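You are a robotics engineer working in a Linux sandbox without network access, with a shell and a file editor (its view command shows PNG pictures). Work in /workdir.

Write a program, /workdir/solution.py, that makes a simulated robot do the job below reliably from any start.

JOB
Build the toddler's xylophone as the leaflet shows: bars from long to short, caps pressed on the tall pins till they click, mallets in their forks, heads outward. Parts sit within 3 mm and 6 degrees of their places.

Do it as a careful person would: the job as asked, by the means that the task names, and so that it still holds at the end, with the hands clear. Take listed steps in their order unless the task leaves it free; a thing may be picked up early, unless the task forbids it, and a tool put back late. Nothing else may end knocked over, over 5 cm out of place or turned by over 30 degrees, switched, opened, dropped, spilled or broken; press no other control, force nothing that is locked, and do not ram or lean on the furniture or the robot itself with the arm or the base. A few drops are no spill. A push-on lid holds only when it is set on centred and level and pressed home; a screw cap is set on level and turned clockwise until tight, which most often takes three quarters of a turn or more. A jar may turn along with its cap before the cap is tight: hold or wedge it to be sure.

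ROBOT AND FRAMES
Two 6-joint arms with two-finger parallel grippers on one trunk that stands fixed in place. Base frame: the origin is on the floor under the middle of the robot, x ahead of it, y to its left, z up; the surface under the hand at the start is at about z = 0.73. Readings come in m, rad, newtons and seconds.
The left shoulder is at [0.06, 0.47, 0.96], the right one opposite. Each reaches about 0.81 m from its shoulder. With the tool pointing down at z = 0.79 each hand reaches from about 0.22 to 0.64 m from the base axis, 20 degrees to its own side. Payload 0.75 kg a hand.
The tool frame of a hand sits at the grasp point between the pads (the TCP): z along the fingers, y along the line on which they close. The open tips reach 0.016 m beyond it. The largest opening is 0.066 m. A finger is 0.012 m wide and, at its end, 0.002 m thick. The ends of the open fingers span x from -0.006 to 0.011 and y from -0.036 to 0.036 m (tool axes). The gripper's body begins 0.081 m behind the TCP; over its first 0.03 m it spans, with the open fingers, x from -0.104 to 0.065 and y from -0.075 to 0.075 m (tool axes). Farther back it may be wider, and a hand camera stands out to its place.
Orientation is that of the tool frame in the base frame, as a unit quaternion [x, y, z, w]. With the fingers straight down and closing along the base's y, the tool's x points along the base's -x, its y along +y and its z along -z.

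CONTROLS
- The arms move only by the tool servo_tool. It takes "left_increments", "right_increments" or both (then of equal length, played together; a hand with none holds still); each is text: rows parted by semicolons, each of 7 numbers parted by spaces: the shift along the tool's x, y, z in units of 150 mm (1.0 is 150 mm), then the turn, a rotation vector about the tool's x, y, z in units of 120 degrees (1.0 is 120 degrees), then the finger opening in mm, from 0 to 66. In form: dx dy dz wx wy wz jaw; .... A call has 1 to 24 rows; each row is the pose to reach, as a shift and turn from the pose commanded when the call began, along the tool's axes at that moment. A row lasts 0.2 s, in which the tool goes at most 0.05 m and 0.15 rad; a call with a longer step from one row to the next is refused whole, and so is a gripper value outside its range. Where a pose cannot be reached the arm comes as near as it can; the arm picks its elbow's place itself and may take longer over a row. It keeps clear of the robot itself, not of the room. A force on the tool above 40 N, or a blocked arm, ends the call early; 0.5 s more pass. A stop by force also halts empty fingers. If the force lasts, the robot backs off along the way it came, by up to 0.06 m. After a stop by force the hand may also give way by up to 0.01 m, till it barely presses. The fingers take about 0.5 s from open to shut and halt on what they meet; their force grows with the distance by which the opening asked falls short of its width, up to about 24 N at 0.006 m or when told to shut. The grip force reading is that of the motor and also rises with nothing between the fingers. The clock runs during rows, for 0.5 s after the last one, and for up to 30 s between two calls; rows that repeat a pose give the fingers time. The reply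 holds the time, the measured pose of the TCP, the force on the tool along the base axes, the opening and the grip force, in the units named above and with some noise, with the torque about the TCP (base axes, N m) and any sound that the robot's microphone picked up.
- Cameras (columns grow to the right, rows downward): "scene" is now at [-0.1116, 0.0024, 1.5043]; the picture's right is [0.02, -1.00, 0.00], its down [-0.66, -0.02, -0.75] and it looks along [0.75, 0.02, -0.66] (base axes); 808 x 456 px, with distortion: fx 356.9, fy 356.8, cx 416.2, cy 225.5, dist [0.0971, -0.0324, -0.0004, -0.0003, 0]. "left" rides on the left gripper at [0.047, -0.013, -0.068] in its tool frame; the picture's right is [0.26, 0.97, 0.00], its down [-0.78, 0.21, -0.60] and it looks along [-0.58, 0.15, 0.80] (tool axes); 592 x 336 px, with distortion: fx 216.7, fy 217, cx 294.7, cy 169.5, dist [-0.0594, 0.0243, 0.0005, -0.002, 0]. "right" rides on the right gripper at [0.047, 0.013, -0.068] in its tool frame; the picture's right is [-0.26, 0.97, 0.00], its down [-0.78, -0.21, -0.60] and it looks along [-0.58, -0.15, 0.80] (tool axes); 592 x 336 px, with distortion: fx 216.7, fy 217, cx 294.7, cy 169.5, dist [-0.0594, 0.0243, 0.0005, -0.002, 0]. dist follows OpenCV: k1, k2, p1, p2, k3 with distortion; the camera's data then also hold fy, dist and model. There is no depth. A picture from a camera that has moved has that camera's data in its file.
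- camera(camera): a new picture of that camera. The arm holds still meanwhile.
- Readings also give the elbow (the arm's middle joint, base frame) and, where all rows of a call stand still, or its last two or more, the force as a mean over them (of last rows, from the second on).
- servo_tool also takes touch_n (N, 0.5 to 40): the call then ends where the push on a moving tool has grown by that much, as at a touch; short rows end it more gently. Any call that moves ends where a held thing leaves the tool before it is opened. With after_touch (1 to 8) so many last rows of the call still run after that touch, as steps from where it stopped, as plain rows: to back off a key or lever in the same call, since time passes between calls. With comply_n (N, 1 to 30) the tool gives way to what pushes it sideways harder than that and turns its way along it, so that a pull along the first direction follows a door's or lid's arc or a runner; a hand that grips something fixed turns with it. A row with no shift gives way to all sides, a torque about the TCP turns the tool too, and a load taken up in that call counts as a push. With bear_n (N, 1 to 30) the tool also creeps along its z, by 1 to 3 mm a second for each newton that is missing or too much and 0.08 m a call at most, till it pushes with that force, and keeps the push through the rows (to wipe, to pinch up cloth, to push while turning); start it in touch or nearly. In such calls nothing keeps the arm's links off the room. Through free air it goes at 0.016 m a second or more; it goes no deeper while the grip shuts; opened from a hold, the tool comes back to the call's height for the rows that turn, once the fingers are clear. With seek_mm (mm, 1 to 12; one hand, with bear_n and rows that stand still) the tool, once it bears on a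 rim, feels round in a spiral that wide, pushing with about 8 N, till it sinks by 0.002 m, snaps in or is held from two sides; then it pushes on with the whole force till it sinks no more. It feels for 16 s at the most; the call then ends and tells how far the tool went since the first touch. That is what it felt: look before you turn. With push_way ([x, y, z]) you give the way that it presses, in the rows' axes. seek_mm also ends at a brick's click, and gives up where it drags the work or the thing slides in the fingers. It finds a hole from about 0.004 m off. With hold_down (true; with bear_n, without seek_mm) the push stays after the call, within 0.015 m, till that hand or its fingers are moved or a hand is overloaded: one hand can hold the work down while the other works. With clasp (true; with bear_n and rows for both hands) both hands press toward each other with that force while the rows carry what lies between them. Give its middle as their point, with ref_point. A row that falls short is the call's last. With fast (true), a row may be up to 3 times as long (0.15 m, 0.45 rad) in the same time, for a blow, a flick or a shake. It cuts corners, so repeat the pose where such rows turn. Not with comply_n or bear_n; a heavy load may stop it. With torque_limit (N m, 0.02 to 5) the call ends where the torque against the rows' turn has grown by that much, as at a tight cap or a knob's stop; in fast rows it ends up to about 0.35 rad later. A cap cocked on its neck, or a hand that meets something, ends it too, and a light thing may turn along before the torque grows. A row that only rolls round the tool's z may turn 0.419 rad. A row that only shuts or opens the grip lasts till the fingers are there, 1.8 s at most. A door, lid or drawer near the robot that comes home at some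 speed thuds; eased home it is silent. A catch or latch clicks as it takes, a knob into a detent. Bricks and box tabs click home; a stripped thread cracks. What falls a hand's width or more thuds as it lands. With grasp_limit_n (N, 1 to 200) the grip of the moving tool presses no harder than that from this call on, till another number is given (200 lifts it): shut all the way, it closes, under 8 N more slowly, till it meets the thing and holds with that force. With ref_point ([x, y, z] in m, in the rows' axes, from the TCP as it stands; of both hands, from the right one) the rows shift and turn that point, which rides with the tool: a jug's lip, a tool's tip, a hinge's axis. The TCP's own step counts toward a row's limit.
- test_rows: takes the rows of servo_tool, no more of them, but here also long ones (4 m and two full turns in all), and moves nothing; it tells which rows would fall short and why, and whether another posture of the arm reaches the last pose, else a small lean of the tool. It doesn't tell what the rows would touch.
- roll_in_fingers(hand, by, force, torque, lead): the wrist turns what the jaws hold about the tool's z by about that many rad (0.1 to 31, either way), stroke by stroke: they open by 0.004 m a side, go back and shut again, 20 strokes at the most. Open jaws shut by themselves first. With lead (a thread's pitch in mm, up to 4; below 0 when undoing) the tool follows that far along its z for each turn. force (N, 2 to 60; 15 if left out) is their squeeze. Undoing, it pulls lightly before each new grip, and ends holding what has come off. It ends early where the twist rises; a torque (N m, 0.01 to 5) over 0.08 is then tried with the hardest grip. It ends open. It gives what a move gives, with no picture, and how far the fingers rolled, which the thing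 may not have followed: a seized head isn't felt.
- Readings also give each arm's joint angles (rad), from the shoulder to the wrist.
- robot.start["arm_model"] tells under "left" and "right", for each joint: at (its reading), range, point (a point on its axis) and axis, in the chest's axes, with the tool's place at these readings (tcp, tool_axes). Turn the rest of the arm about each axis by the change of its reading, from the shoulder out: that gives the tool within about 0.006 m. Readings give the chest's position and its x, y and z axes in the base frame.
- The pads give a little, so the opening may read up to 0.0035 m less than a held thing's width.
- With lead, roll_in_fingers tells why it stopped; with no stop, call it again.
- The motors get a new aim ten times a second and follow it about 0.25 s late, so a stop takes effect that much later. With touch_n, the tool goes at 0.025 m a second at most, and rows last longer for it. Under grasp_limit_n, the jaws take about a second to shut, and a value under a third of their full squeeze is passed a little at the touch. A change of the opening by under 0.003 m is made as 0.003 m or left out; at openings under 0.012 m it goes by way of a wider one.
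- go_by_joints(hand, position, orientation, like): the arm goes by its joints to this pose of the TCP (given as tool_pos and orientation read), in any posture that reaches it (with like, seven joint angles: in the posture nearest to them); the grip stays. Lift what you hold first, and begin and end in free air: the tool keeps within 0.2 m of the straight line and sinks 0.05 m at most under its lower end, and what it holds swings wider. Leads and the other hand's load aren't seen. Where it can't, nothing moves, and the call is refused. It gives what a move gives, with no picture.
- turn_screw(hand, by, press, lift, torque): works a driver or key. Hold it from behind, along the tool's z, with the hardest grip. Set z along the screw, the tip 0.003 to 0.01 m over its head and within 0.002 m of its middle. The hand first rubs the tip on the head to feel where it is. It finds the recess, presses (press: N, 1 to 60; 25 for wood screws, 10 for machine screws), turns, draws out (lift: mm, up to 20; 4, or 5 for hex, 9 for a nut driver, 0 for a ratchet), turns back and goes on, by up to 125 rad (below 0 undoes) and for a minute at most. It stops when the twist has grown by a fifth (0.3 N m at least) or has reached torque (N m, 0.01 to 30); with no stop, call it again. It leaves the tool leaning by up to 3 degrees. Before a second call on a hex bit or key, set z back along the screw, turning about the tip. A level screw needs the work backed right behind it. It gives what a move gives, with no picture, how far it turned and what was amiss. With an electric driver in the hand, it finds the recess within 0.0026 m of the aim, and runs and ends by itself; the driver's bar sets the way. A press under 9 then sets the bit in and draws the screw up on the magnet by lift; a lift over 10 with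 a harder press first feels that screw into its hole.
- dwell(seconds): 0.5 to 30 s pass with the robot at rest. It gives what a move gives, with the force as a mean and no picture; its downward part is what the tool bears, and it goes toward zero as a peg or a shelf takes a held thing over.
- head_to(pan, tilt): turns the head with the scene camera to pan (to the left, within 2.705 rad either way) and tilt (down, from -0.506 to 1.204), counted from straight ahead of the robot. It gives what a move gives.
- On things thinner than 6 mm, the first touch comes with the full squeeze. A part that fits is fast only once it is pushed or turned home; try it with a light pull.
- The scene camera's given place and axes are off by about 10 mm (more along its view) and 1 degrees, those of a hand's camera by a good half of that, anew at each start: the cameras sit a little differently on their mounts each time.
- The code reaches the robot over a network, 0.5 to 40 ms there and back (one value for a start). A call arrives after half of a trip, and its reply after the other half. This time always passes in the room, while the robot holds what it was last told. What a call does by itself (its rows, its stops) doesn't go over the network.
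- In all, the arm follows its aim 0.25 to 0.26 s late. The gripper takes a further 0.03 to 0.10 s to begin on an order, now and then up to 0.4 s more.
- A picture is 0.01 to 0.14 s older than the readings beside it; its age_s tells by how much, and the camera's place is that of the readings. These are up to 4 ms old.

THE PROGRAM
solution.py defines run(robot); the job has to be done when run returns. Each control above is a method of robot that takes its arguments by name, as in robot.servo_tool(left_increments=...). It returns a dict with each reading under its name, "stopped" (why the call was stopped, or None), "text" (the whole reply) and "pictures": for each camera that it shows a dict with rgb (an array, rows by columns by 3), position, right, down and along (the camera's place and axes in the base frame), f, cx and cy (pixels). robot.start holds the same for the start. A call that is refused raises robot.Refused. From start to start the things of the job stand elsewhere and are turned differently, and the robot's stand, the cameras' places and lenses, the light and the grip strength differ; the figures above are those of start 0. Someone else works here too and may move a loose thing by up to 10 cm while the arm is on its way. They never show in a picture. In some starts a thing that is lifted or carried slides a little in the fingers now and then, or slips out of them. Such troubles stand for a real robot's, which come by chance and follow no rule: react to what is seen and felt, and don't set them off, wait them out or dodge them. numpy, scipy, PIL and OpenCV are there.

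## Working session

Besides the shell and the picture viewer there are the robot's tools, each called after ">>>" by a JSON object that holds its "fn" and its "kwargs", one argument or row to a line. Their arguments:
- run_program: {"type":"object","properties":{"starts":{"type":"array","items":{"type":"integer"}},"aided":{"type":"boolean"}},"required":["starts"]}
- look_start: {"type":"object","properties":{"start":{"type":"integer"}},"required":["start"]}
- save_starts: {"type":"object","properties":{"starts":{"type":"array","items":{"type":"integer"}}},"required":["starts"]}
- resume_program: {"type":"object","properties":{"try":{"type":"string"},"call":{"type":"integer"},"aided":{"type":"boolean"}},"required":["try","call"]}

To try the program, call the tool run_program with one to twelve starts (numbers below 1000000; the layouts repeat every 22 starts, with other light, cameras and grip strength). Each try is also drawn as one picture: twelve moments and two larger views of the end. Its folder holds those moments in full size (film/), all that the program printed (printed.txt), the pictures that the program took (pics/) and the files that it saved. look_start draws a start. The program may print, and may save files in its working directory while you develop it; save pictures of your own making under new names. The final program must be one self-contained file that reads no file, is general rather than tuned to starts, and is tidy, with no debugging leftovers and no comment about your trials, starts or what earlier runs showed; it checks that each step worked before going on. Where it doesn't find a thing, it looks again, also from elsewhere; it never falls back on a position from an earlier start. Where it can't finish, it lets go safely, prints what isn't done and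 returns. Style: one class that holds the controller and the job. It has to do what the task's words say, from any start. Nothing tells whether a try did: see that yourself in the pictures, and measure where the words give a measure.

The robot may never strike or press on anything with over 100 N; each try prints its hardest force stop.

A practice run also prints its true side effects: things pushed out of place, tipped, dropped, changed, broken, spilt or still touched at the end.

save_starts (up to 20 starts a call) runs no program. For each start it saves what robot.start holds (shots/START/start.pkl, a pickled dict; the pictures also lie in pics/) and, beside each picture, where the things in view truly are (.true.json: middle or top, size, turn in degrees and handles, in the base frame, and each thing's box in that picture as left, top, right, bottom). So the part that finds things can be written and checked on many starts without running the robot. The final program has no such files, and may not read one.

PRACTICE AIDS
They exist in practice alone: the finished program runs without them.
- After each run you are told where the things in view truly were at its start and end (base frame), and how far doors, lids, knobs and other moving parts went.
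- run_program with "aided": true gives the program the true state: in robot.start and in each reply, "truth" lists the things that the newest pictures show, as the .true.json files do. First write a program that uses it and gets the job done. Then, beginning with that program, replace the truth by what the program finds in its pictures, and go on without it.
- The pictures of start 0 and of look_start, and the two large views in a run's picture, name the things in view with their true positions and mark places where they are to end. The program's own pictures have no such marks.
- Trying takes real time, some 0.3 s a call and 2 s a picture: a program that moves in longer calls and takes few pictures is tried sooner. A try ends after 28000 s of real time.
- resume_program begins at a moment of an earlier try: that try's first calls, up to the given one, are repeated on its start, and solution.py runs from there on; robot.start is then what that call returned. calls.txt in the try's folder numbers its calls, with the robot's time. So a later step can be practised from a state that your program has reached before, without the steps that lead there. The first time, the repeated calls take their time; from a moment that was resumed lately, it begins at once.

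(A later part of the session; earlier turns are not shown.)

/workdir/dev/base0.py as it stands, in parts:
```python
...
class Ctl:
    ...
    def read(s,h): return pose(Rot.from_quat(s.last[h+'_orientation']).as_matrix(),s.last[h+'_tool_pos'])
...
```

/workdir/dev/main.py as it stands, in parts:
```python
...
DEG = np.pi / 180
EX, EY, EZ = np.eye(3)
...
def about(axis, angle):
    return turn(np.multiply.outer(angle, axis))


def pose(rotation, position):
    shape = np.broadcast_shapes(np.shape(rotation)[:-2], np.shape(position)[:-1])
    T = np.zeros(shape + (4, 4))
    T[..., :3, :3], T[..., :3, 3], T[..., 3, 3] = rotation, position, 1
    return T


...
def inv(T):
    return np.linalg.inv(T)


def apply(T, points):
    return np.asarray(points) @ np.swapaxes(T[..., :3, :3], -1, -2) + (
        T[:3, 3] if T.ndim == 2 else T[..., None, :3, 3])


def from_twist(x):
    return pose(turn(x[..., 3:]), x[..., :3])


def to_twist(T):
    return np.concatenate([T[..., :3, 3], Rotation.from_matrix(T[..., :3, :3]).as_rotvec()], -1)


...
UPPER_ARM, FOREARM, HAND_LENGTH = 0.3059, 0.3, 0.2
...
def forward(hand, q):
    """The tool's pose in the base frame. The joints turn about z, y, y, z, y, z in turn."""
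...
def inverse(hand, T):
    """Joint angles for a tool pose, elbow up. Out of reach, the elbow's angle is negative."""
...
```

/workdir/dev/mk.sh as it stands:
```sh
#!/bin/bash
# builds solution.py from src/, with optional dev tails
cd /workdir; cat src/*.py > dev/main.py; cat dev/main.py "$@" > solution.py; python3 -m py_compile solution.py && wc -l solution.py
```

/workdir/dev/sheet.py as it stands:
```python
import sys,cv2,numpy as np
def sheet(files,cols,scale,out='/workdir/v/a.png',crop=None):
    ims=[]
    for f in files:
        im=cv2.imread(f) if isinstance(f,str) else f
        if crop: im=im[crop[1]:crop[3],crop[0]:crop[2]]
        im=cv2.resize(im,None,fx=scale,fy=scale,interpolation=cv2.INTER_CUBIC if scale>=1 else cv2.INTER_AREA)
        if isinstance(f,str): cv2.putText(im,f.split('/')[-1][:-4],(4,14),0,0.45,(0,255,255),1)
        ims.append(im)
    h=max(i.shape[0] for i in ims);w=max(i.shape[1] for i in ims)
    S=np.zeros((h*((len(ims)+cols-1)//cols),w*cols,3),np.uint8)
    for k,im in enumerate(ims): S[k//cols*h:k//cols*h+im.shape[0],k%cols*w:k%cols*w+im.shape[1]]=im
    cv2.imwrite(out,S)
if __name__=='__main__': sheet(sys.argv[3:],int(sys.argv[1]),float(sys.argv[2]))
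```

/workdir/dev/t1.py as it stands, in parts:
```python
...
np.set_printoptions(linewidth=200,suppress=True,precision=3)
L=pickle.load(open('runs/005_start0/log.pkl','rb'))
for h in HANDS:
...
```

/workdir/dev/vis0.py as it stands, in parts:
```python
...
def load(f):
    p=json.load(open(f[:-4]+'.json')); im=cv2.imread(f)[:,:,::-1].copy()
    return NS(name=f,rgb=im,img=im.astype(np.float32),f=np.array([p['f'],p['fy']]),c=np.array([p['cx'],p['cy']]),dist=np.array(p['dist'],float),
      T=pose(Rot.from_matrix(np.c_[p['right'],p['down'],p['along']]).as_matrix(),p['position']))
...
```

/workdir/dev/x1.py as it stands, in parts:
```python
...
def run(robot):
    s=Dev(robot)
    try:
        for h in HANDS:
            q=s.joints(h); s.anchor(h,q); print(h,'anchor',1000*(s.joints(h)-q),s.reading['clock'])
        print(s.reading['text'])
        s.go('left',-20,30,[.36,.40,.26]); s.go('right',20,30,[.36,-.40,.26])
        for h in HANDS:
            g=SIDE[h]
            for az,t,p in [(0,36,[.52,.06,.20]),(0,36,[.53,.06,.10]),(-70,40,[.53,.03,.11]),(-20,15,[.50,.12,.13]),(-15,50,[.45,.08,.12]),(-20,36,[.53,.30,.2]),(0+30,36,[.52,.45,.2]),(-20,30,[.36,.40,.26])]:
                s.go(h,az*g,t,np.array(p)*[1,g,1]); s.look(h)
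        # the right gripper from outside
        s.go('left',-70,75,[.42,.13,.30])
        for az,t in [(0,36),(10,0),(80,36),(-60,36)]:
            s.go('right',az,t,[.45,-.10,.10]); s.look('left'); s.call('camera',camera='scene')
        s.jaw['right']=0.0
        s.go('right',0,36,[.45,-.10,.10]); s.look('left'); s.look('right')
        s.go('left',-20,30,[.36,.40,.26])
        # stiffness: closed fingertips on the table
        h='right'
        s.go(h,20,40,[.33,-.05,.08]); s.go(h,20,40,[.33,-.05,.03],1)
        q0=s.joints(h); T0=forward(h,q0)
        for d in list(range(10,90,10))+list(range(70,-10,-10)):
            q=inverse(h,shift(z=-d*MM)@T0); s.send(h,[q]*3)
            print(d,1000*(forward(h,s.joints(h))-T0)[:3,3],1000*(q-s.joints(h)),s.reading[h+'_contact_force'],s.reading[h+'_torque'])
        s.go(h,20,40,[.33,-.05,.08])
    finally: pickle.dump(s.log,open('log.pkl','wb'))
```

```bash
cd /workdir; sed -i 's/s.go(h,20,40,\[.33,-.05/s.go(h,75,36,[.30,-.0/g' dev/x1.py; dev/mk.sh dev/x1.py
```

```text
530 solution.py
```

>>> {"fn": "run_program", "kwargs": {
  "starts": [3]
}}

```text
start 3: the program crashed; ended at 117 s after 67 calls; force stops 4, the hardest at 66 N; side effects: none; picture: runs/007_start3/film.png
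truly, at the start (base frame, m): xylophone frame middle [0.521, 0.015, 0.766], turned -90.0 degrees; red tone bar middle [0.595, -0.276, 0.744], turned -88.0 degrees; orange tone bar middle [0.595, 0.25, 0.744], turned -93.0 degrees; yellow tone bar middle [0.635, 0.466, 0.744], turned 101.0 degrees; green tone bar middle [0.557, -0.409, 0.744], turned 177.0 degrees; teal tone bar middle [0.595, -0.22, 0.744], turned -88.0 degrees; blue tone bar middle [0.685, 0.38, 0.744], turned 97.0 degrees; purple tone bar middle [0.702, -0.336, 0.744], turned 180.0 degrees; pink tone bar middle [0.595, 0.306, 0.744], turned -91.0 degrees; xylophone mallet middle [0.676, 0.113, 0.755], turned 90.0 degrees; xylophone mallet middle [0.676, -0.083, 0.755], turned -90.0 degrees; pin cap middle [0.389, 0.166, 0.746], turned 56.0 degrees; pin cap middle [0.366, -0.184, 0.737], turned -130.0 degrees; pin cap middle [0.734, 0.332, 0.737], turned 46.0 degrees; pin cap middle [0.604, -0.444, 0.746], turned -109.0 degrees; pin cap middle [0.41, 0.396, 0.746], turned 159.0 degrees
truly, at the end (base frame, m): xylophone frame middle [0.523, 0.016, 0.766], turned -88.0 degrees; red tone bar middle [0.595, -0.276, 0.744], turned -88.0 degrees; orange tone bar middle [0.595, 0.25, 0.744], turned -93.0 degrees; yellow tone bar middle [0.635, 0.466, 0.744], turned 101.0 degrees; green tone bar middle [0.557, -0.409, 0.744], turned 177.0 degrees; teal tone bar middle [0.595, -0.22, 0.744], turned -88.0 degrees; blue tone bar middle [0.685, 0.38, 0.744], turned 97.0 degrees; purple tone bar middle [0.702, -0.336, 0.744], turned 180.0 degrees; pink tone bar middle [0.595, 0.306, 0.744], turned -91.0 degrees; xylophone mallet middle [0.676, 0.113, 0.755], turned 90.0 degrees; xylophone mallet middle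 [0.676, -0.082, 0.755], turned -90.0 degrees; pin cap middle [0.389, 0.166, 0.746], turned 56.0 degrees; pin cap middle [0.734, 0.332, 0.737], turned 46.0 degrees; pin cap middle [0.604, -0.444, 0.746], turned -109.0 degrees; pin cap middle [0.41, 0.396, 0.746], turned 159.0 degrees; pin cap middle [0.469, -0.334, 0.746], turned -55.0 degrees
0, 0.03] [103.9  83.4 163.5 120.1  16.9 172.6]
right err [  -1.7   -9.1   54.3  142.4    6.4 -173.5] dt 1.5 [-0.5, -0.7, 0.5]
10 [-4.8 -5.9 -9. ] [   4.6   14.9  -37.  -163.3  -16.9  193.9] [0.4, 3.6, 7.4] [0.13, -0.02, -0.01]
20 [-4.4 -5.6 -9.1] [   4.9   40.8  -50.2 -161.4  -20.7  195.3] [-5.8, -14.6, 26.2] [-0.08, 0.04, 0.01]
STOPPED servo_tool stopped in row 2 (right hand): the force on the tool passed its limit at 53 N (the readings are from after the stop); the commanded pose is now the measured one
30 [-2.6 -5.3 -8.6] [  9.2  67.3 -56.7 -76.8 -24.3 111.6] [-1.0, 0.5, 1.5] [0.0, 0.0, -0.02]
STOPPED servo_tool stopped in row 3 (right hand): the force on the tool passed its limit at 66 N (the readings are from after the stop); the commanded pose is now the measured one
40 [-0.9 -2.  -8.6] [  7.3  88.8 -52.4  28.4 -16.7   1.8] [0.1, -0.2, 0.4] [-0.03, -0.02, 0.03]
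STOPPED servo_tool stopped in row 3 (right hand): the force on the tool passed its limit at 56 N (the readings are from after the stop); the commanded pose is now the measured one
50 [-0.2 -0.5 -8.7] [  6.5 113.7 -59.2  80.7 -12.1 -51.3] [-1.0, -0.2, -0.7] [-0.01, -0.05, -0.03]
STOPPED servo_tool stopped in row 2 (right hand): the force on the tool passed its limit at 57 N (the readings are from after the stop); the commanded pose is now the measured one
60 [ 0.8  0.9 -8.8] [   7.   138.5  -66.5  130.5   -8.1 -105.6] [0.5, -0.2, 2.7] [-0.01, -0.09, -0.02]
Traceback (most recent call last):
  File "solution.py", line 527, in run
    q=inverse(h,shift(z=-d*MM)@T0); s.send(h,[q]*3)
                                    ~~~~~~^^^^^^^^^
  File "solution.py", line 444, in send
    reply = self.call("servo_tool", **{hand + "_increments": text}, **options)
  File "solution.py", line 497, in call
    t=time.time(); r=super().call(c,**k); s.log.append((c,k,r,{h:s.command[h].copy() for h in HANDS},time.time()-t))
                     ~~~~~~~~~~~~^^^^^^^
  File "solution.py", line 432, in call
    reply = getattr(self.robot, control)(**arguments)
Refused: row 1 steps farther than a row can; nothing moved
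```

```bash
cd /workdir; cat runs/007_start3/printed.txt | head -60; cat runs/007_start3/calls.txt | cut -c1-150 | head -8
```

```text
left anchor [-0.5  4.7  1.7  1.5 -0.2 -0.4] 0.8
right anchor [ 0.4  3.   4.2 -1.3 -1.6  0.4] 1.5
clock: 1.5
left_tool_pos: [0.3688, 0.6623, 1.0605]
left_orientation: [-0.001, 1.0, -0.009, -0.015]
left_contact_force: [1.4, -0.1, 0.3]
left_torque: [0.0, -0.05, -0.01]
left_grip_width: 0.0659
left_gripper_force: 0.0
left_joint angles: [-0.557, 0.037, 0.0, 1.525, -0.002, 1.613, -0.555]
left_elbow: [0.1199, 0.507, 1.2581]
right_tool_pos: [0.3608, -0.2806, 1.0618]
right_orientation: [-0.002, 1.0, -0.007, -0.011]
right_contact_force: [-0.3, -0.7, 1.5]
right_torque: [-0.04, 0.03, 0.01]
right_grip_width: 0.0659
right_gripper_force: 0.0
right_joint angles: [0.562, 0.005, 0.0, 1.56, 0.0, 1.604, 0.557]
right_elbow: [0.112, -0.4379, 1.2601]
chest position: [0.0002, -0.0001, 0.96]
chest axes: [[1.0, 0.0, 0.0], [0.0, 1.0, 0.0], [0.0, 0.0, 1.0]]
head pan, tilt: [0.131, 0.986]
left err [ 5.8 10.3  3.9 -1.3  2.5  6.9] dt 3.4 [2.1, 0.3, 1.3]
right err [ 5.   6.9  5.4 -4.4  5.8  1.1] dt 3.3 [1.0, 0.2, 1.6]
left err [  8.1   6.5  20.8 -11.9  -2.6   1. ] dt 6.0 [-1.6, 2.6, 0.2]
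left err [-1.2  5.2 11.8 -0.8 -2.6  2.7] dt 1.4 [0.3, 0.2, 0.4]
left err [-6.4 32.4  6.7 11.   3.6 -0.8] dt 5.0 [1.2, -0.7, -1.8]
left err [ 3.9 39.  -4.   0.7  6.7 -7.2] dt 5.2 [1.5, -0.6, 0.3]
left err [ 3.1 27.5  3.9 -9.9  3.5  6.5] dt 1.9 [1.9, -2.8, -1.4]
leeway left -20 36 [0.5 0.3 0.2] [ -34.6   39.5  166.7   -0.4   45.1 -313.6]
left err [ 14.7  26.1   5.4 -61.    3.9  78.3] dt 6.3 [2.4, -0.7, -1.0]
left err [-4.1 24.7  1.7 -4.6  3.3 -7.6] dt 5.2 [2.5, -1.3, -0.7]
left err [-0.4 12.7  4.6  5.2 -2.6  5.9] dt 5.2 [2.1, -0.5, -0.4]
right err [ -4.2  -4.2  45.    1.4 -13.2  17.4] dt 6.1 [-3.1, -2.4, 0.5]
right err [ 8.6  1.  11.3  1.1  5.8  2.9] dt 1.3 [-0.4, 0.2, 1.0]
right err [ 2.9 35.5 10.3 -3.3  2.5 -8.3] dt 5.0 [2.4, 1.7, -1.0]
right err [-7.1 31.3 12.1  4.7 -2.5  2.3] dt 5.2 [1.8, 1.8, -1.1]
right err [-1.3 31.6  1.3 12.7  4.5 -9.5] dt 1.9 [2.3, 2.9, -2.2]
leeway right 20 36 [ 0.5 -0.3  0.2] [ 34.6  39.5 166.7   0.4  45.1 313.6]
right err [  -9.6   31.1    1.8   54.3    4.5 -101.7] dt 6.3 [3.0, 0.8, -1.0]
right err [ -8.8  27.7   0.7   8.1 -21.1 -34.3] dt 5.2 [2.1, 0.3, -1.0]
right err [-39.8  20.2  -2.   42.9   8.9 -96.2] dt 5.2 [0.8, -0.1, -0.1]
left err [ 6.8  5.6 25.7  0.2  1.4  9.7] dt 2.3 [-2.5, 1.5, 0.1]
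right err [ -2.4  -9.4  61.3 -26.1 -29.4  17.2] dt 6.3 [-2.3, -2.5, 1.1]
right err [  9.6 -15.3  70.1  -4.5 -31.2 -12.7] dt 1.8 [-2.5, -2.0, 0.1]
right err [ -1.3  25.8  22.7  13.   10.6 -54.8] dt 5.1 [2.7, 2.2, -1.6]
right err [  5.5 -34.1 110.3  -1.5 -54.2  15.2] dt 4.2 [-1.4, -2.1, 0.4]
right err [  7.1  12.   48.6 -21.2 -28.2  16.4] dt 2.0 [0.8, 3.6, -1.2]
left err [-1.2 20.1 -9.5 -2.9  8.1 12.8] dt 2.4 [1.4, -0.4, 1.0]
leeway right 75 36 [0.3, -0.0, 0.08] [103.9  71.2 163.7  72.2  23.9 221.4]
right err [  -4.4   12.8   45.4   84.2   -2.3 -116.3] dt 5.0 [1.7, 1.9, -1.7]
leeway right 75 36 [0.3, -0.0, 0.03] [103.9  83.4 163.5 120.1  16.9 172.6]
right err [  -1.7   -9.1   54.3  142.4    6.4 -173.5] dt 1.5 [-0.5, -0.7, 0.5]
10 [-4.8 -5.9 -9. ] [   4.6   14.9  -37.  -163.3  -16.9  193.9] [0.4, 3.6, 7.4] [0.13, -0.02, -0.01]
20 [-4.4 -5.6 -9.1] [   4.9   40.8  -50.2 -161.4  -20.7  195.3] [-5.8, -14.6, 26.2] [-0.08, 0.04, 0.01]
STOPPED servo_tool stopped in row 2 (right hand): the force on the tool passed its limit at 53 N (the readings are from after the stop); the commanded pose is now the measured one
30 [-2.6 -5.3 -8.6] [  9.2  67.3 -56.7 -76.8 -24.3 111.6] [-1.0, 0.5, 1.5] [0.0, 0.0, -0.02]
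STOPPED servo_tool stopped in row 3 (right hand): the force on the tool passed its limit at 66 N (the readings are from after the stop); the commanded pose is now the measured one
40 [-0.9 -2.  -8.6] [  7.3  88.8 -52.4  28.4 -16.7   1.8] [0.1, -0.2, 0.4] [-0.03, -0.02, 0.03]
STOPPED servo_tool stopped in row 3 (right hand): the force on the tool passed its limit at 56 N (the readings are from after the stop); the commanded pose is now the measured one
1 0.8 s go_by_joints
2 1.5 s go_by_joints
3 4.9 s servo_tool
4 8.2 s servo_tool
5 13.5 s servo_tool
6 14.2 s servo_tool
7 14.3 s camera
8 15.6 s servo_tool
```

View /workdir/runs/007_start3/film.png

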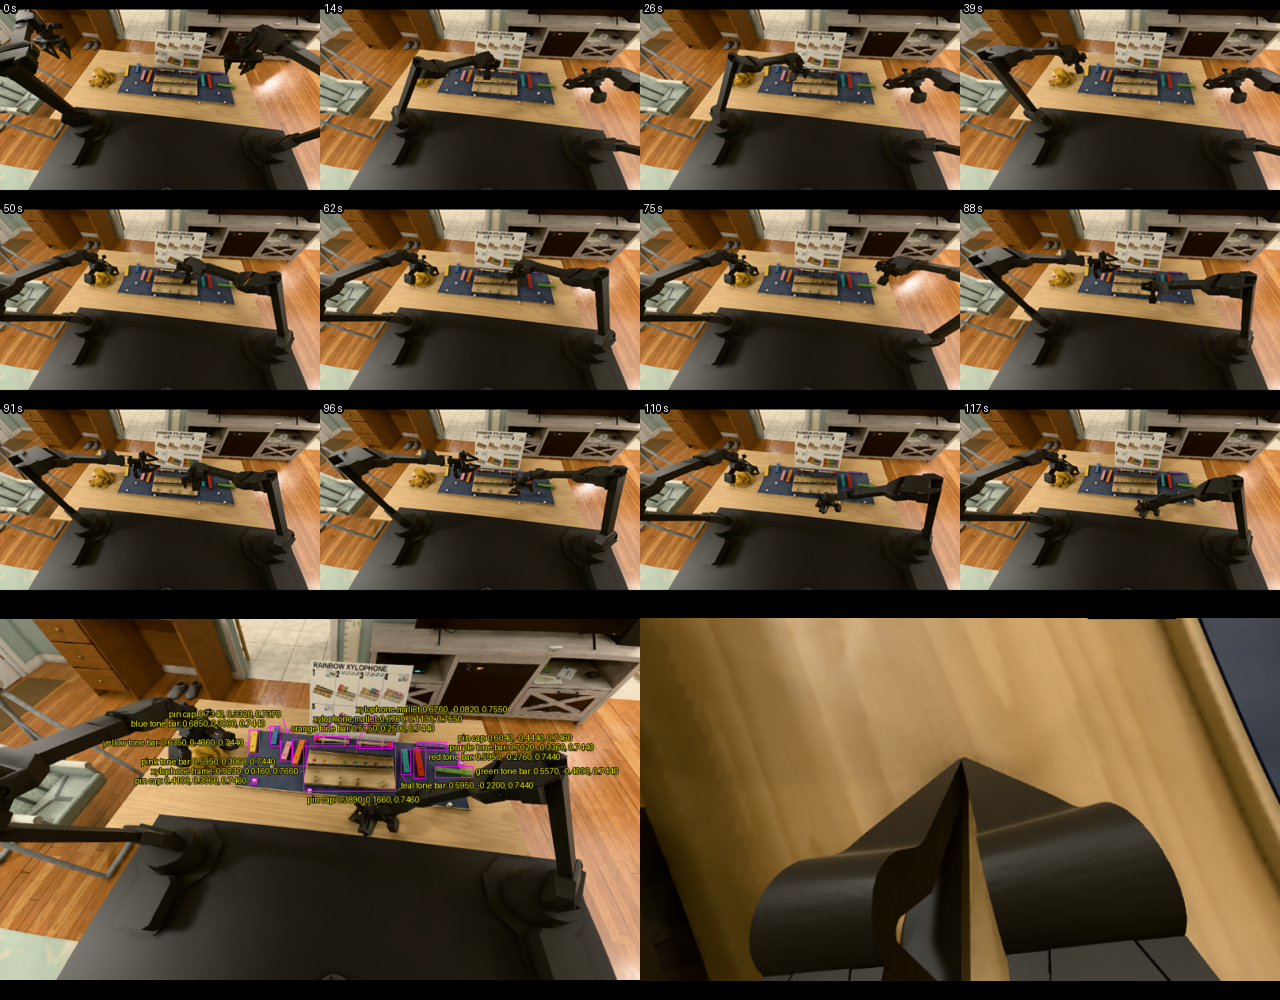

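```bash
cd /workdir; cat > dev/t2.py <<'EOF'
exec(open('/workdir/dev/main.py').read())
import pickle,sys
np.set_printoptions(linewidth=200,suppress=True,precision=1)
L=pickle.load(open(sys.argv[1]+'/log.pkl','rb'))
for i,(c,k,r,cmd,t) in enumerate(L):
    if 'left_tool_pos' not in r: continue
    h=k.get('hand') or ('left' if 'left_increments' in k else 'right')
    T=pose(Rotation.from_quat(r[h+'_orientation']).as_matrix(),r[h+'_tool_pos'])
    extra=[l for l in r['text'].split('\n') if not l.startswith(('left_','right_','chest','head','clock'))]
    if c=='servo_tool':
        rows=np.array([[float(v) for v in x.split()] for x in k[h+'_increments'].split(';')])
        C=forward(h,cmd[h])@from_twist(rows[-1,:6]*np.repeat([.15,120*DEG],3))
        print(i+1,h,len(rows),r['clock'],'%.1f'%t,(T-C)[:3,3]*1000,np.degrees(to_twist(T@inv(C))[3:]),extra)
EOF
python3 dev/t2.py runs/007_start3 | cut -c1-330
```

```text
3 left 14 4.9 2.5 [-0.7  1.7 -4.9] [ 0.3  0.9 -0. ] ["left joints allow a turn about the tool's z of: [5.934, -0.175]"]
4 right 14 8.2 2.4 [-2.4  0.6 -4.8] [-0.4  1.   0.3] ["right joints allow a turn about the tool's z of: [0.175, -5.934]"]
5 left 24 13.5 4.7 [ -1.1   6.  -12.6] [0.8 1.4 0.5] ["left joints allow a turn about the tool's z of: [0.873, -5.061]"]
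6 left 1 14.2 0.9 [ -1.    5.9 -12.5] [0.7 1.4 0.5] ["left joints allow a turn about the tool's z of: [0.873, -5.061]"]
8 left 4 15.6 1.0 [-3.   1.9 -7.3] [ 0.7  0.6 -0.3] ["left joints allow a turn about the tool's z of: [1.047, -4.887]"]
10 left 22 20.6 4.4 [ -7.8   1.7 -24.1] [ 1.9  1.6 -0.7] ["left joints allow a turn about the tool's z of: [5.061, -0.873]"]
12 left 23 25.8 4.1 [ -1.6   4.5 -20.8] [1.5 1.8 0.6] ["left joints allow a turn about the tool's z of: [0.175, -5.76]"]
14 left 7 27.7 1.5 [ -1.5   5.8 -16.7] [1.6 1.2 0.5] ["left joints allow a turn about the tool's z of: [1.745, -4.363]"]
16 left 24 33.1 4.2 [ -3.3   0.4 -14.7] [ 1.   1.7 -0.7] ["left joints allow a turn about the tool's z of: [6.109, 0.0]"]
17 left 2 34.0 1.1 [ -2.1   2.8 -15.3] [ 0.2  2.  -1.1] ["left joints allow a turn about the tool's z of: [6.109, 0.0]"]
19 left 23 39.2 4.3 [ -2.   -1.6 -12.2] [-0.   1.5  0.4] ["left joints allow a turn about the tool's z of: [1.047, -4.887]"]
21 left 23 44.4 4.2 [-0.2  0.7 -5.5] [ 0.6  0.7 -0.4] ["left joints allow a turn about the tool's z of: [5.934, -0.175]"]
23 right 24 49.7 4.3 [ -3.8  -7.2 -13.5] [-0.6  1.3 -0.7] ["right joints allow a turn about the tool's z of: [5.061, -0.873]"]
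24 right 1 50.5 0.8 [ -3.7  -7.  -13.4] [-0.6  1.2 -0.7] ["right joints allow a turn about the tool's z of: [5.061, -0.873]"]
26 right 4 51.8 1.0 [-6.1  0.5 -4.9] [-0.7  0.6  0.1] ["right joints allow a turn about the tool's z of: [4.887, -1.047]"]
28 right 22 56.8 4.0 [ -7.5  -3.4 -26.8] [-1.8  1.8  0.7] ["right joints allow a turn about the tool's z of: [0.873, -5.061]"]
30 right 23 62.0 4.0 [ -2.9  -6.6 -21.4] [-1.3  2.  -0.6] ["right joints allow a turn about the tool's z of: [5.76, -0.175]"]
32 right 7 63.9 1.5 [ -2.   -5.1 -18.2] [-1.8  1.3 -0.4] ["right joints allow a turn about the tool's z of: [4.189, -1.745]"]
34 right 24 69.3 4.2 [ -2.5   0.8 -15. ] [-1.2  1.6  1.2] ["right joints allow a turn about the tool's z of: [0.0, -6.109]"]
35 right 2 70.2 1.0 [ -2.   -0.7 -16.6] [-1.3  1.7  2.7] ["right joints allow a turn about the tool's z of: [0.0, -6.109]"]
37 right 23 75.4 4.3 [  1.8  -0.8 -12.5] [-0.4  1.4  1.5] ["right joints allow a turn about the tool's z of: [5.061, -1.047]"]
39 right 23 80.6 4.1 [ 1.7 -5.9 -5.4] [-0.4  0.9  1.9] ["right joints allow a turn about the tool's z of: [0.175, -5.76]"]
41 left 9 82.9 1.9 [ -2.6   4.8 -12.6] [1.  1.1 0.2] ["left joints allow a turn about the tool's z of: [4.014, -2.094]"]
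42 right 24 88.5 4.5 [ -7.9 -11.4 -11.7] [-1.2  0.7  1. ] ["right joints allow a turn about the tool's z of: [4.712, -1.396]"]
43 right 1 89.2 0.8 [ -8.  -11.2 -11.8] [-1.2  0.7  1. ] ["right joints allow a turn about the tool's z of: [4.712, -1.396]"]
46 right 6 91.0 1.4 [-12.3  -5.9 -11.6] [-1.1  0.8  1.4] ["right joints allow a turn about the tool's z of: [5.585, -0.349]"]
49 right 22 96.1 3.8 [-11.   -5.6 -19.9] [-1.4  1.3  2.4] ["right joints allow a turn about the tool's z of: [1.222, -4.712]"]
52 right 18 100.3 3.8 [ -8.6  -8.  -11.5] [-1.   0.9  1.2] ["right joints allow a turn about the tool's z of: [4.014, -1.92]"]
55 right 7 102.3 1.6 [-11.   -6.6 -19.4] [-1.5  1.2  1.3] ["right joints allow a turn about the tool's z of: [4.712, -1.396]"]
58 left 9 104.7 1.9 [ 1.6 -1.2 -3.3] [ 0.4  1.  -0.7] ["left joints allow a turn about the tool's z of: [5.934, -0.175]"]
59 right 22 109.7 4.1 [ -8.8 -14.3 -19. ] [-2.1  0.8  1.7] ["right joints allow a turn about the tool's z of: [0.873, -5.061]"]
60 right 5 111.2 1.5 [-10.  -13.5  -8.4] [-1.1  0.3  1.7] ["right joints allow a turn about the tool's z of: [0.524, -4.538]"]
61 right 3 112.3 1.0 [-4.8 -5.9  1. ] [ 0.6 -0.4  1.6] ["right joints allow a turn about the tool's z of: [0.524, -4.189]"]
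62 right 3 113.5 1.1 [-4.4 -5.6 10.9] [ 1.3 -0.9  1.7] ["right joints allow a turn about the tool's z of: [0.524, -4.189]"]
63 right 3 114.4 0.8 [-2.6 -5.3 21.4] [ 1.7 -1.1  1.7] ["right joints allow a turn about the tool's z of: [0.524, -4.189]", 'stops so far: 1, the hardest at 53 N', 'stopped in row 2 (right hand): the force on the tool passed its limit at 53 N (the readings are from after the stop); the commanded pose is now the measured one']
64 right 3 115.3 0.8 [-0.9 -2.  31.4] [ 1.9 -1.3  1.5] ["right joints allow a turn about the tool's z of: [0.698, -4.189]", 'stops so far: 2, the hardest at 66 N', 'stopped in row 3 (right hand): the force on the tool passed its limit at 66 N (the readings are from after the stop); the commanded pose is now the measured one']
65 right 3 116.3 0.9 [-0.2 -0.5 41.3] [ 2.3 -1.6  1.5] ["right joints allow a turn about the tool's z of: [0.698, -4.014]", 'stops so far: 3, the hardest at 66 N', 'stopped in row 3 (right hand): the force on the tool passed its limit at 56 N (the readings are from after the stop); the commanded pose is now the measured one']
66 right 3 117.2 1.0 [ 0.8  0.9 51.2] [ 2.7 -1.7  1.4] ["right joints allow a turn about the tool's z of: [0.698, -4.014]", 'stops so far: 4, the hardest at 66 N', 'stopped in row 2 (right hand): the force on the tool passed its limit at 57 N (the readings are from after the stop); the commanded pose is now the measured one']
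```

```bash
cd /workdir; ls runs/007_start3/pics/*.png | tail -11; python3 dev/sheet.py 2 1.5 $(ls runs/007_start3/pics/*left.png | tail -5) $(ls runs/007_start3/pics/*right.png | tail -1)
```

```text
runs/007_start3/pics/053_right.png
runs/007_start3/pics/058_left.png
runs/007_start3/pics/059_scene.png
runs/007_start3/pics/061_left.png
runs/007_start3/pics/062_scene.png
runs/007_start3/pics/065_left.png
runs/007_start3/pics/066_scene.png
runs/007_start3/pics/068_left.png
runs/007_start3/pics/069_scene.png
runs/007_start3/pics/071_left.png
runs/007_start3/pics/072_right.png
```

View /workdir/v/a.png

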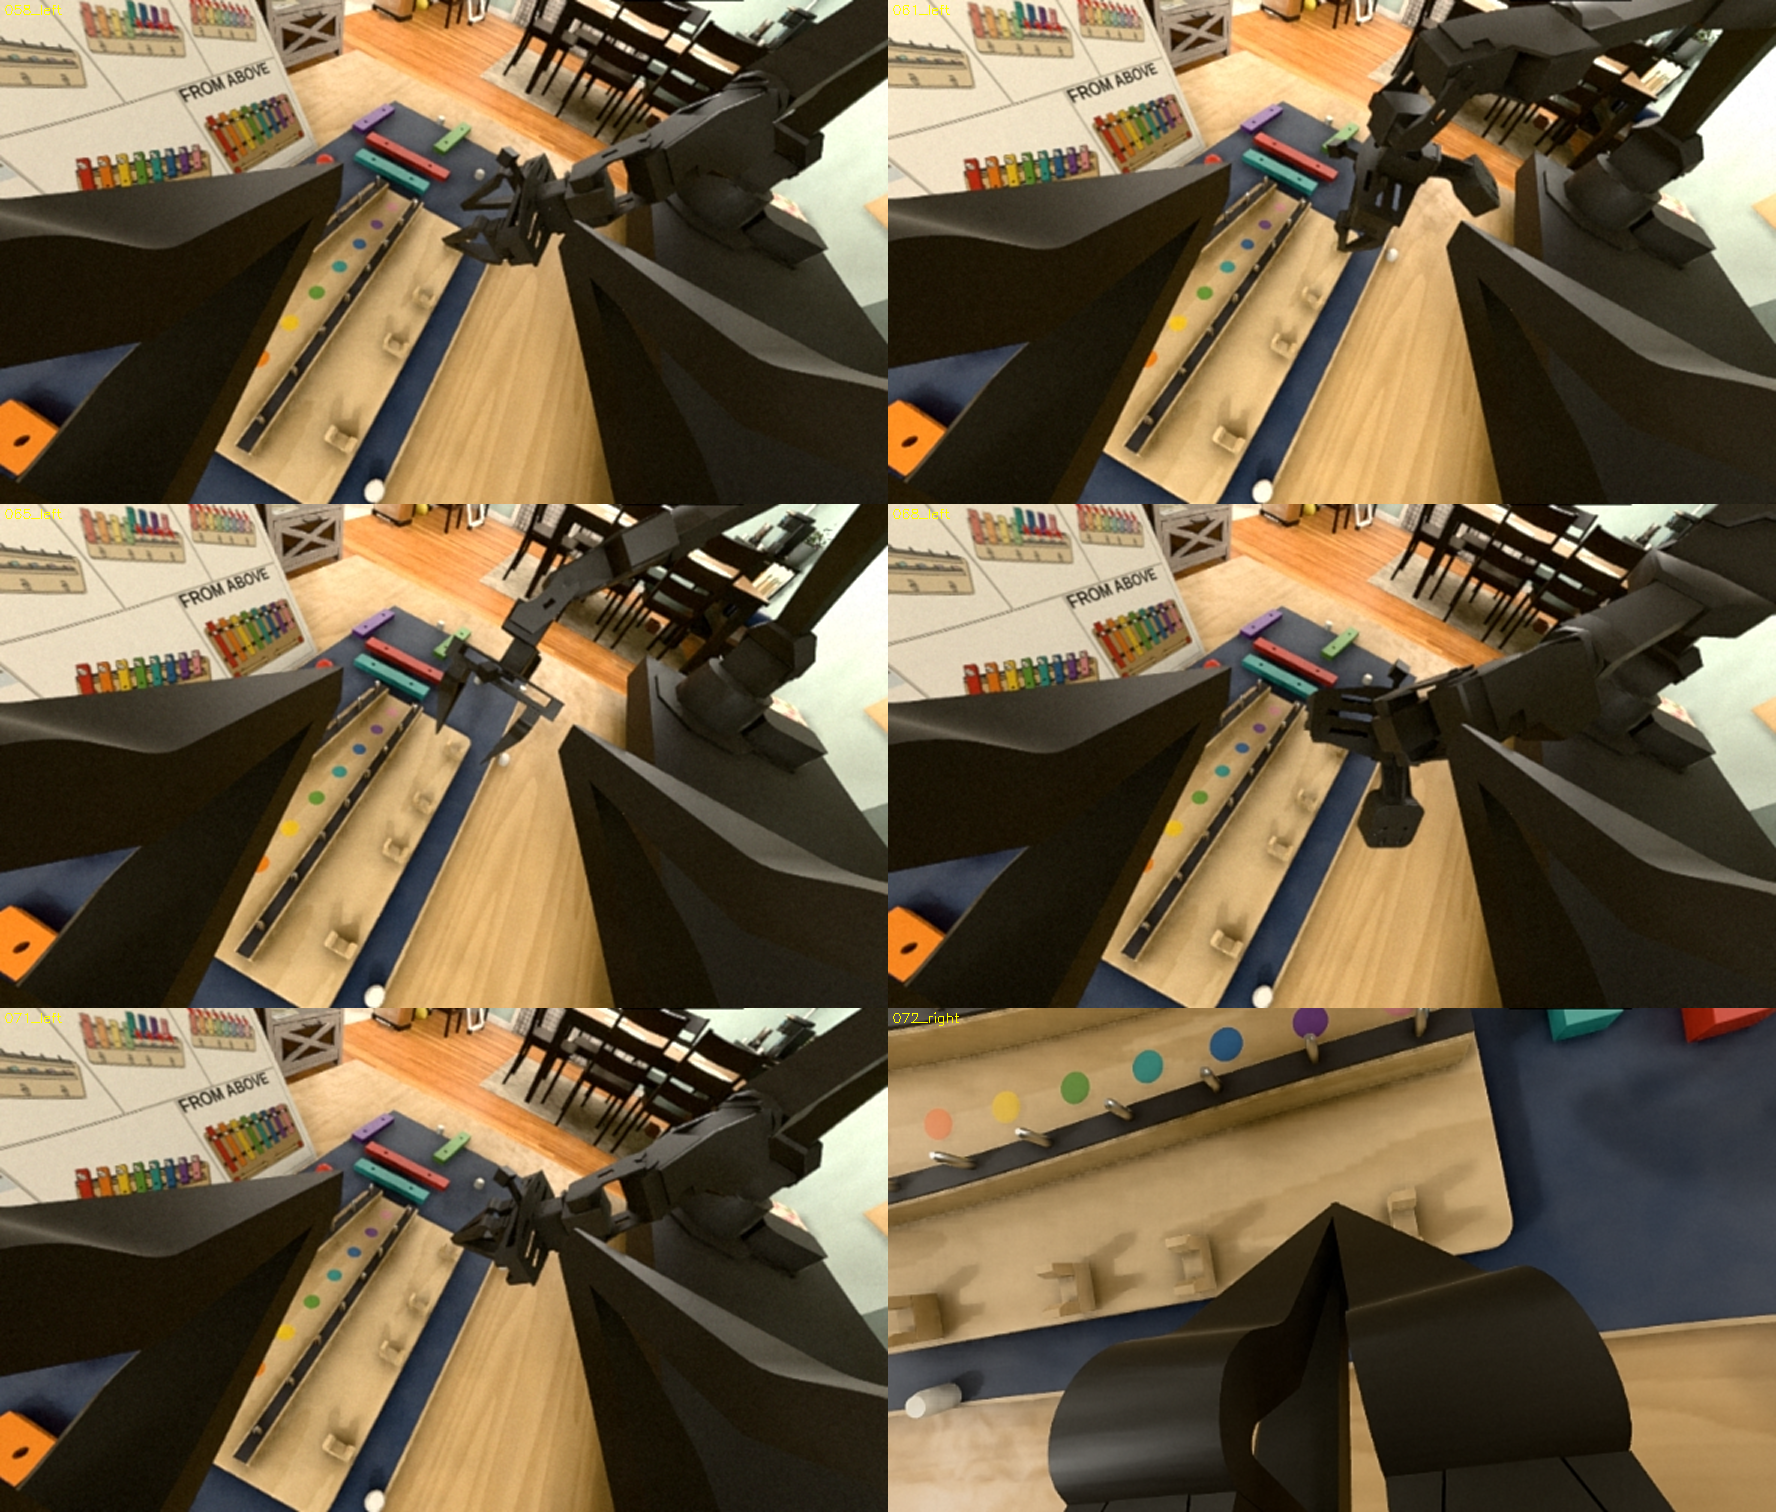

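```bash
cd /workdir; cat > dev/t3.py <<'EOF'
exec(open('/workdir/dev/main.py').read())
import pickle,sys
np.set_printoptions(linewidth=200,suppress=True,precision=1)
def load_of(hand,q):
    def z(q):
        up=about(EZ,q[0])@about(EY,q[1]); T=forward(hand,q)
        return .35*UPPER_ARM*up[2,2]+.3*apply(T,[0,0,-.2])[2]+.7*apply(T,[-.02,0,-.12])[2]
    return -np.array([(z(q+1e-5*e)-z(q))/1e-5 for e in np.eye(6)])
L=pickle.load(open('runs/007_start3/log.pkl','rb'))
prev={}; D=[]
for i,(c,k,r,cmd,t) in enumerate(L):
    if 'left_tool_pos' not in r: continue
    h=k.get('hand') or ('left' if 'left_increments' in k else 'right')
    q=inverse(h,pose(Rotation.from_quat(r[h+'_orientation']).as_matrix(),r[h+'_tool_pos']))
    if c=='servo_tool' and not(h=='right' and i>=33) and i not in(15,16):
        rows=np.array([[float(v) for v in x.split()] for x in k[h+'_increments'].split(';')])
        C=inverse(h,forward(h,cmd[h])@from_twist(rows[-1,:6]*np.repeat([.15,120*DEG],3)))
        if len(rows)>2: D.append(np.c_[1000*(q-C),1000*(q-prev[h]),1000*load_of(h,q)])
    prev[h]=q
D=np.array(D)
for j in range(6):
    print('joint',j)
    for s in(1,-1):
        d=D[:,j][D[:,j,1]*s>0]; d=d[np.argsort(d[:,2])]; print(s,' '.join('%d:%.1f(%d)'%(a[2],a[0],a[1]) for a in d))
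EOF
python3 dev/t3.py
```

```text
joint 0
1 0:-1.2(4) 0:-6.4(212) 0:-4.1(111) 0:-0.4(48) 0:-7.1(50) 0:-1.3(268) 0:-1.2(314) 0:-4.8(693)
-1 0:5.8(-722) 0:5.0(-385) 0:7.6(-701) 0:3.9(-50) 0:3.1(-263) 0:8.6(-1) 0:2.9(-223) 0:6.8(-315)
joint 1
1 396:5.6(527) 626:-4.4(1144) 630:7.2(1152) 643:35.5(1) 644:1.0(148) 645:5.2(142)
-1 197:6.9(-454) 199:10.3(-482) 199:12.7(-623) 203:20.1(-520) 423:24.7(-46) 522:27.5(-137) 523:31.6(-125) 596:31.3(-156) 599:39.0(-145) 643:32.4(-5)
joint 2
1 239:1.3(512) 240:3.9(531) 272:1.7(60) 277:12.1(73) 278:-4.0(60) 286:10.3(57) 288:6.7(53) 288:11.8(69) 288:11.3(45) 301:4.6(385) 301:3.9(788) 301:5.4(754) 301:-9.5(203)
-1 282:25.7(-217) 305:44.9(-1227) 306:19.9(-1251)
joint 3
1 -15:-9.9(1281) -15:-10.7(667) -14:-0.8(97) -12:-4.6(736) -12:-3.3(1264) -2:-4.4(121) 0:0.7(728) 2:-2.9(1710)
-1 0:4.7(-730) 2:5.2(-792) 2:-1.3(-128) 12:11.0(-1256) 15:1.1(-86) 15:3.6(-669) 15:12.7(-1284) 27:0.2(-1718)
joint 4
1 -1:6.7(354) -1:-2.5(346) 6:3.2(234) 8:-12.3(243) 8:-0.5(258) 14:8.1(54) 14:-2.6(84)
-1 -28:1.4(-43) -10:4.5(-455) -10:3.5(-465) 6:5.8(-173) 6:-2.6(-192) 11:2.5(-210) 11:3.6(-200) 14:5.8(-820) 14:2.5(-833)
joint 5
1 0:-8.3(4065) 0:0.7(4960) 0:-7.2(4879) 0:-7.6(4999) 0:1.1(2340) 0:2.9(125) 0:9.7(1911) 0:-9.5(1458)
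-1 0:6.5(-1456) 0:2.7(-138) 0:5.9(-4833) 0:12.8(-1904) 0:6.9(-3445) 0:2.3(-4875) 0:15.7(-4952) 0:-0.8(-4080)
```

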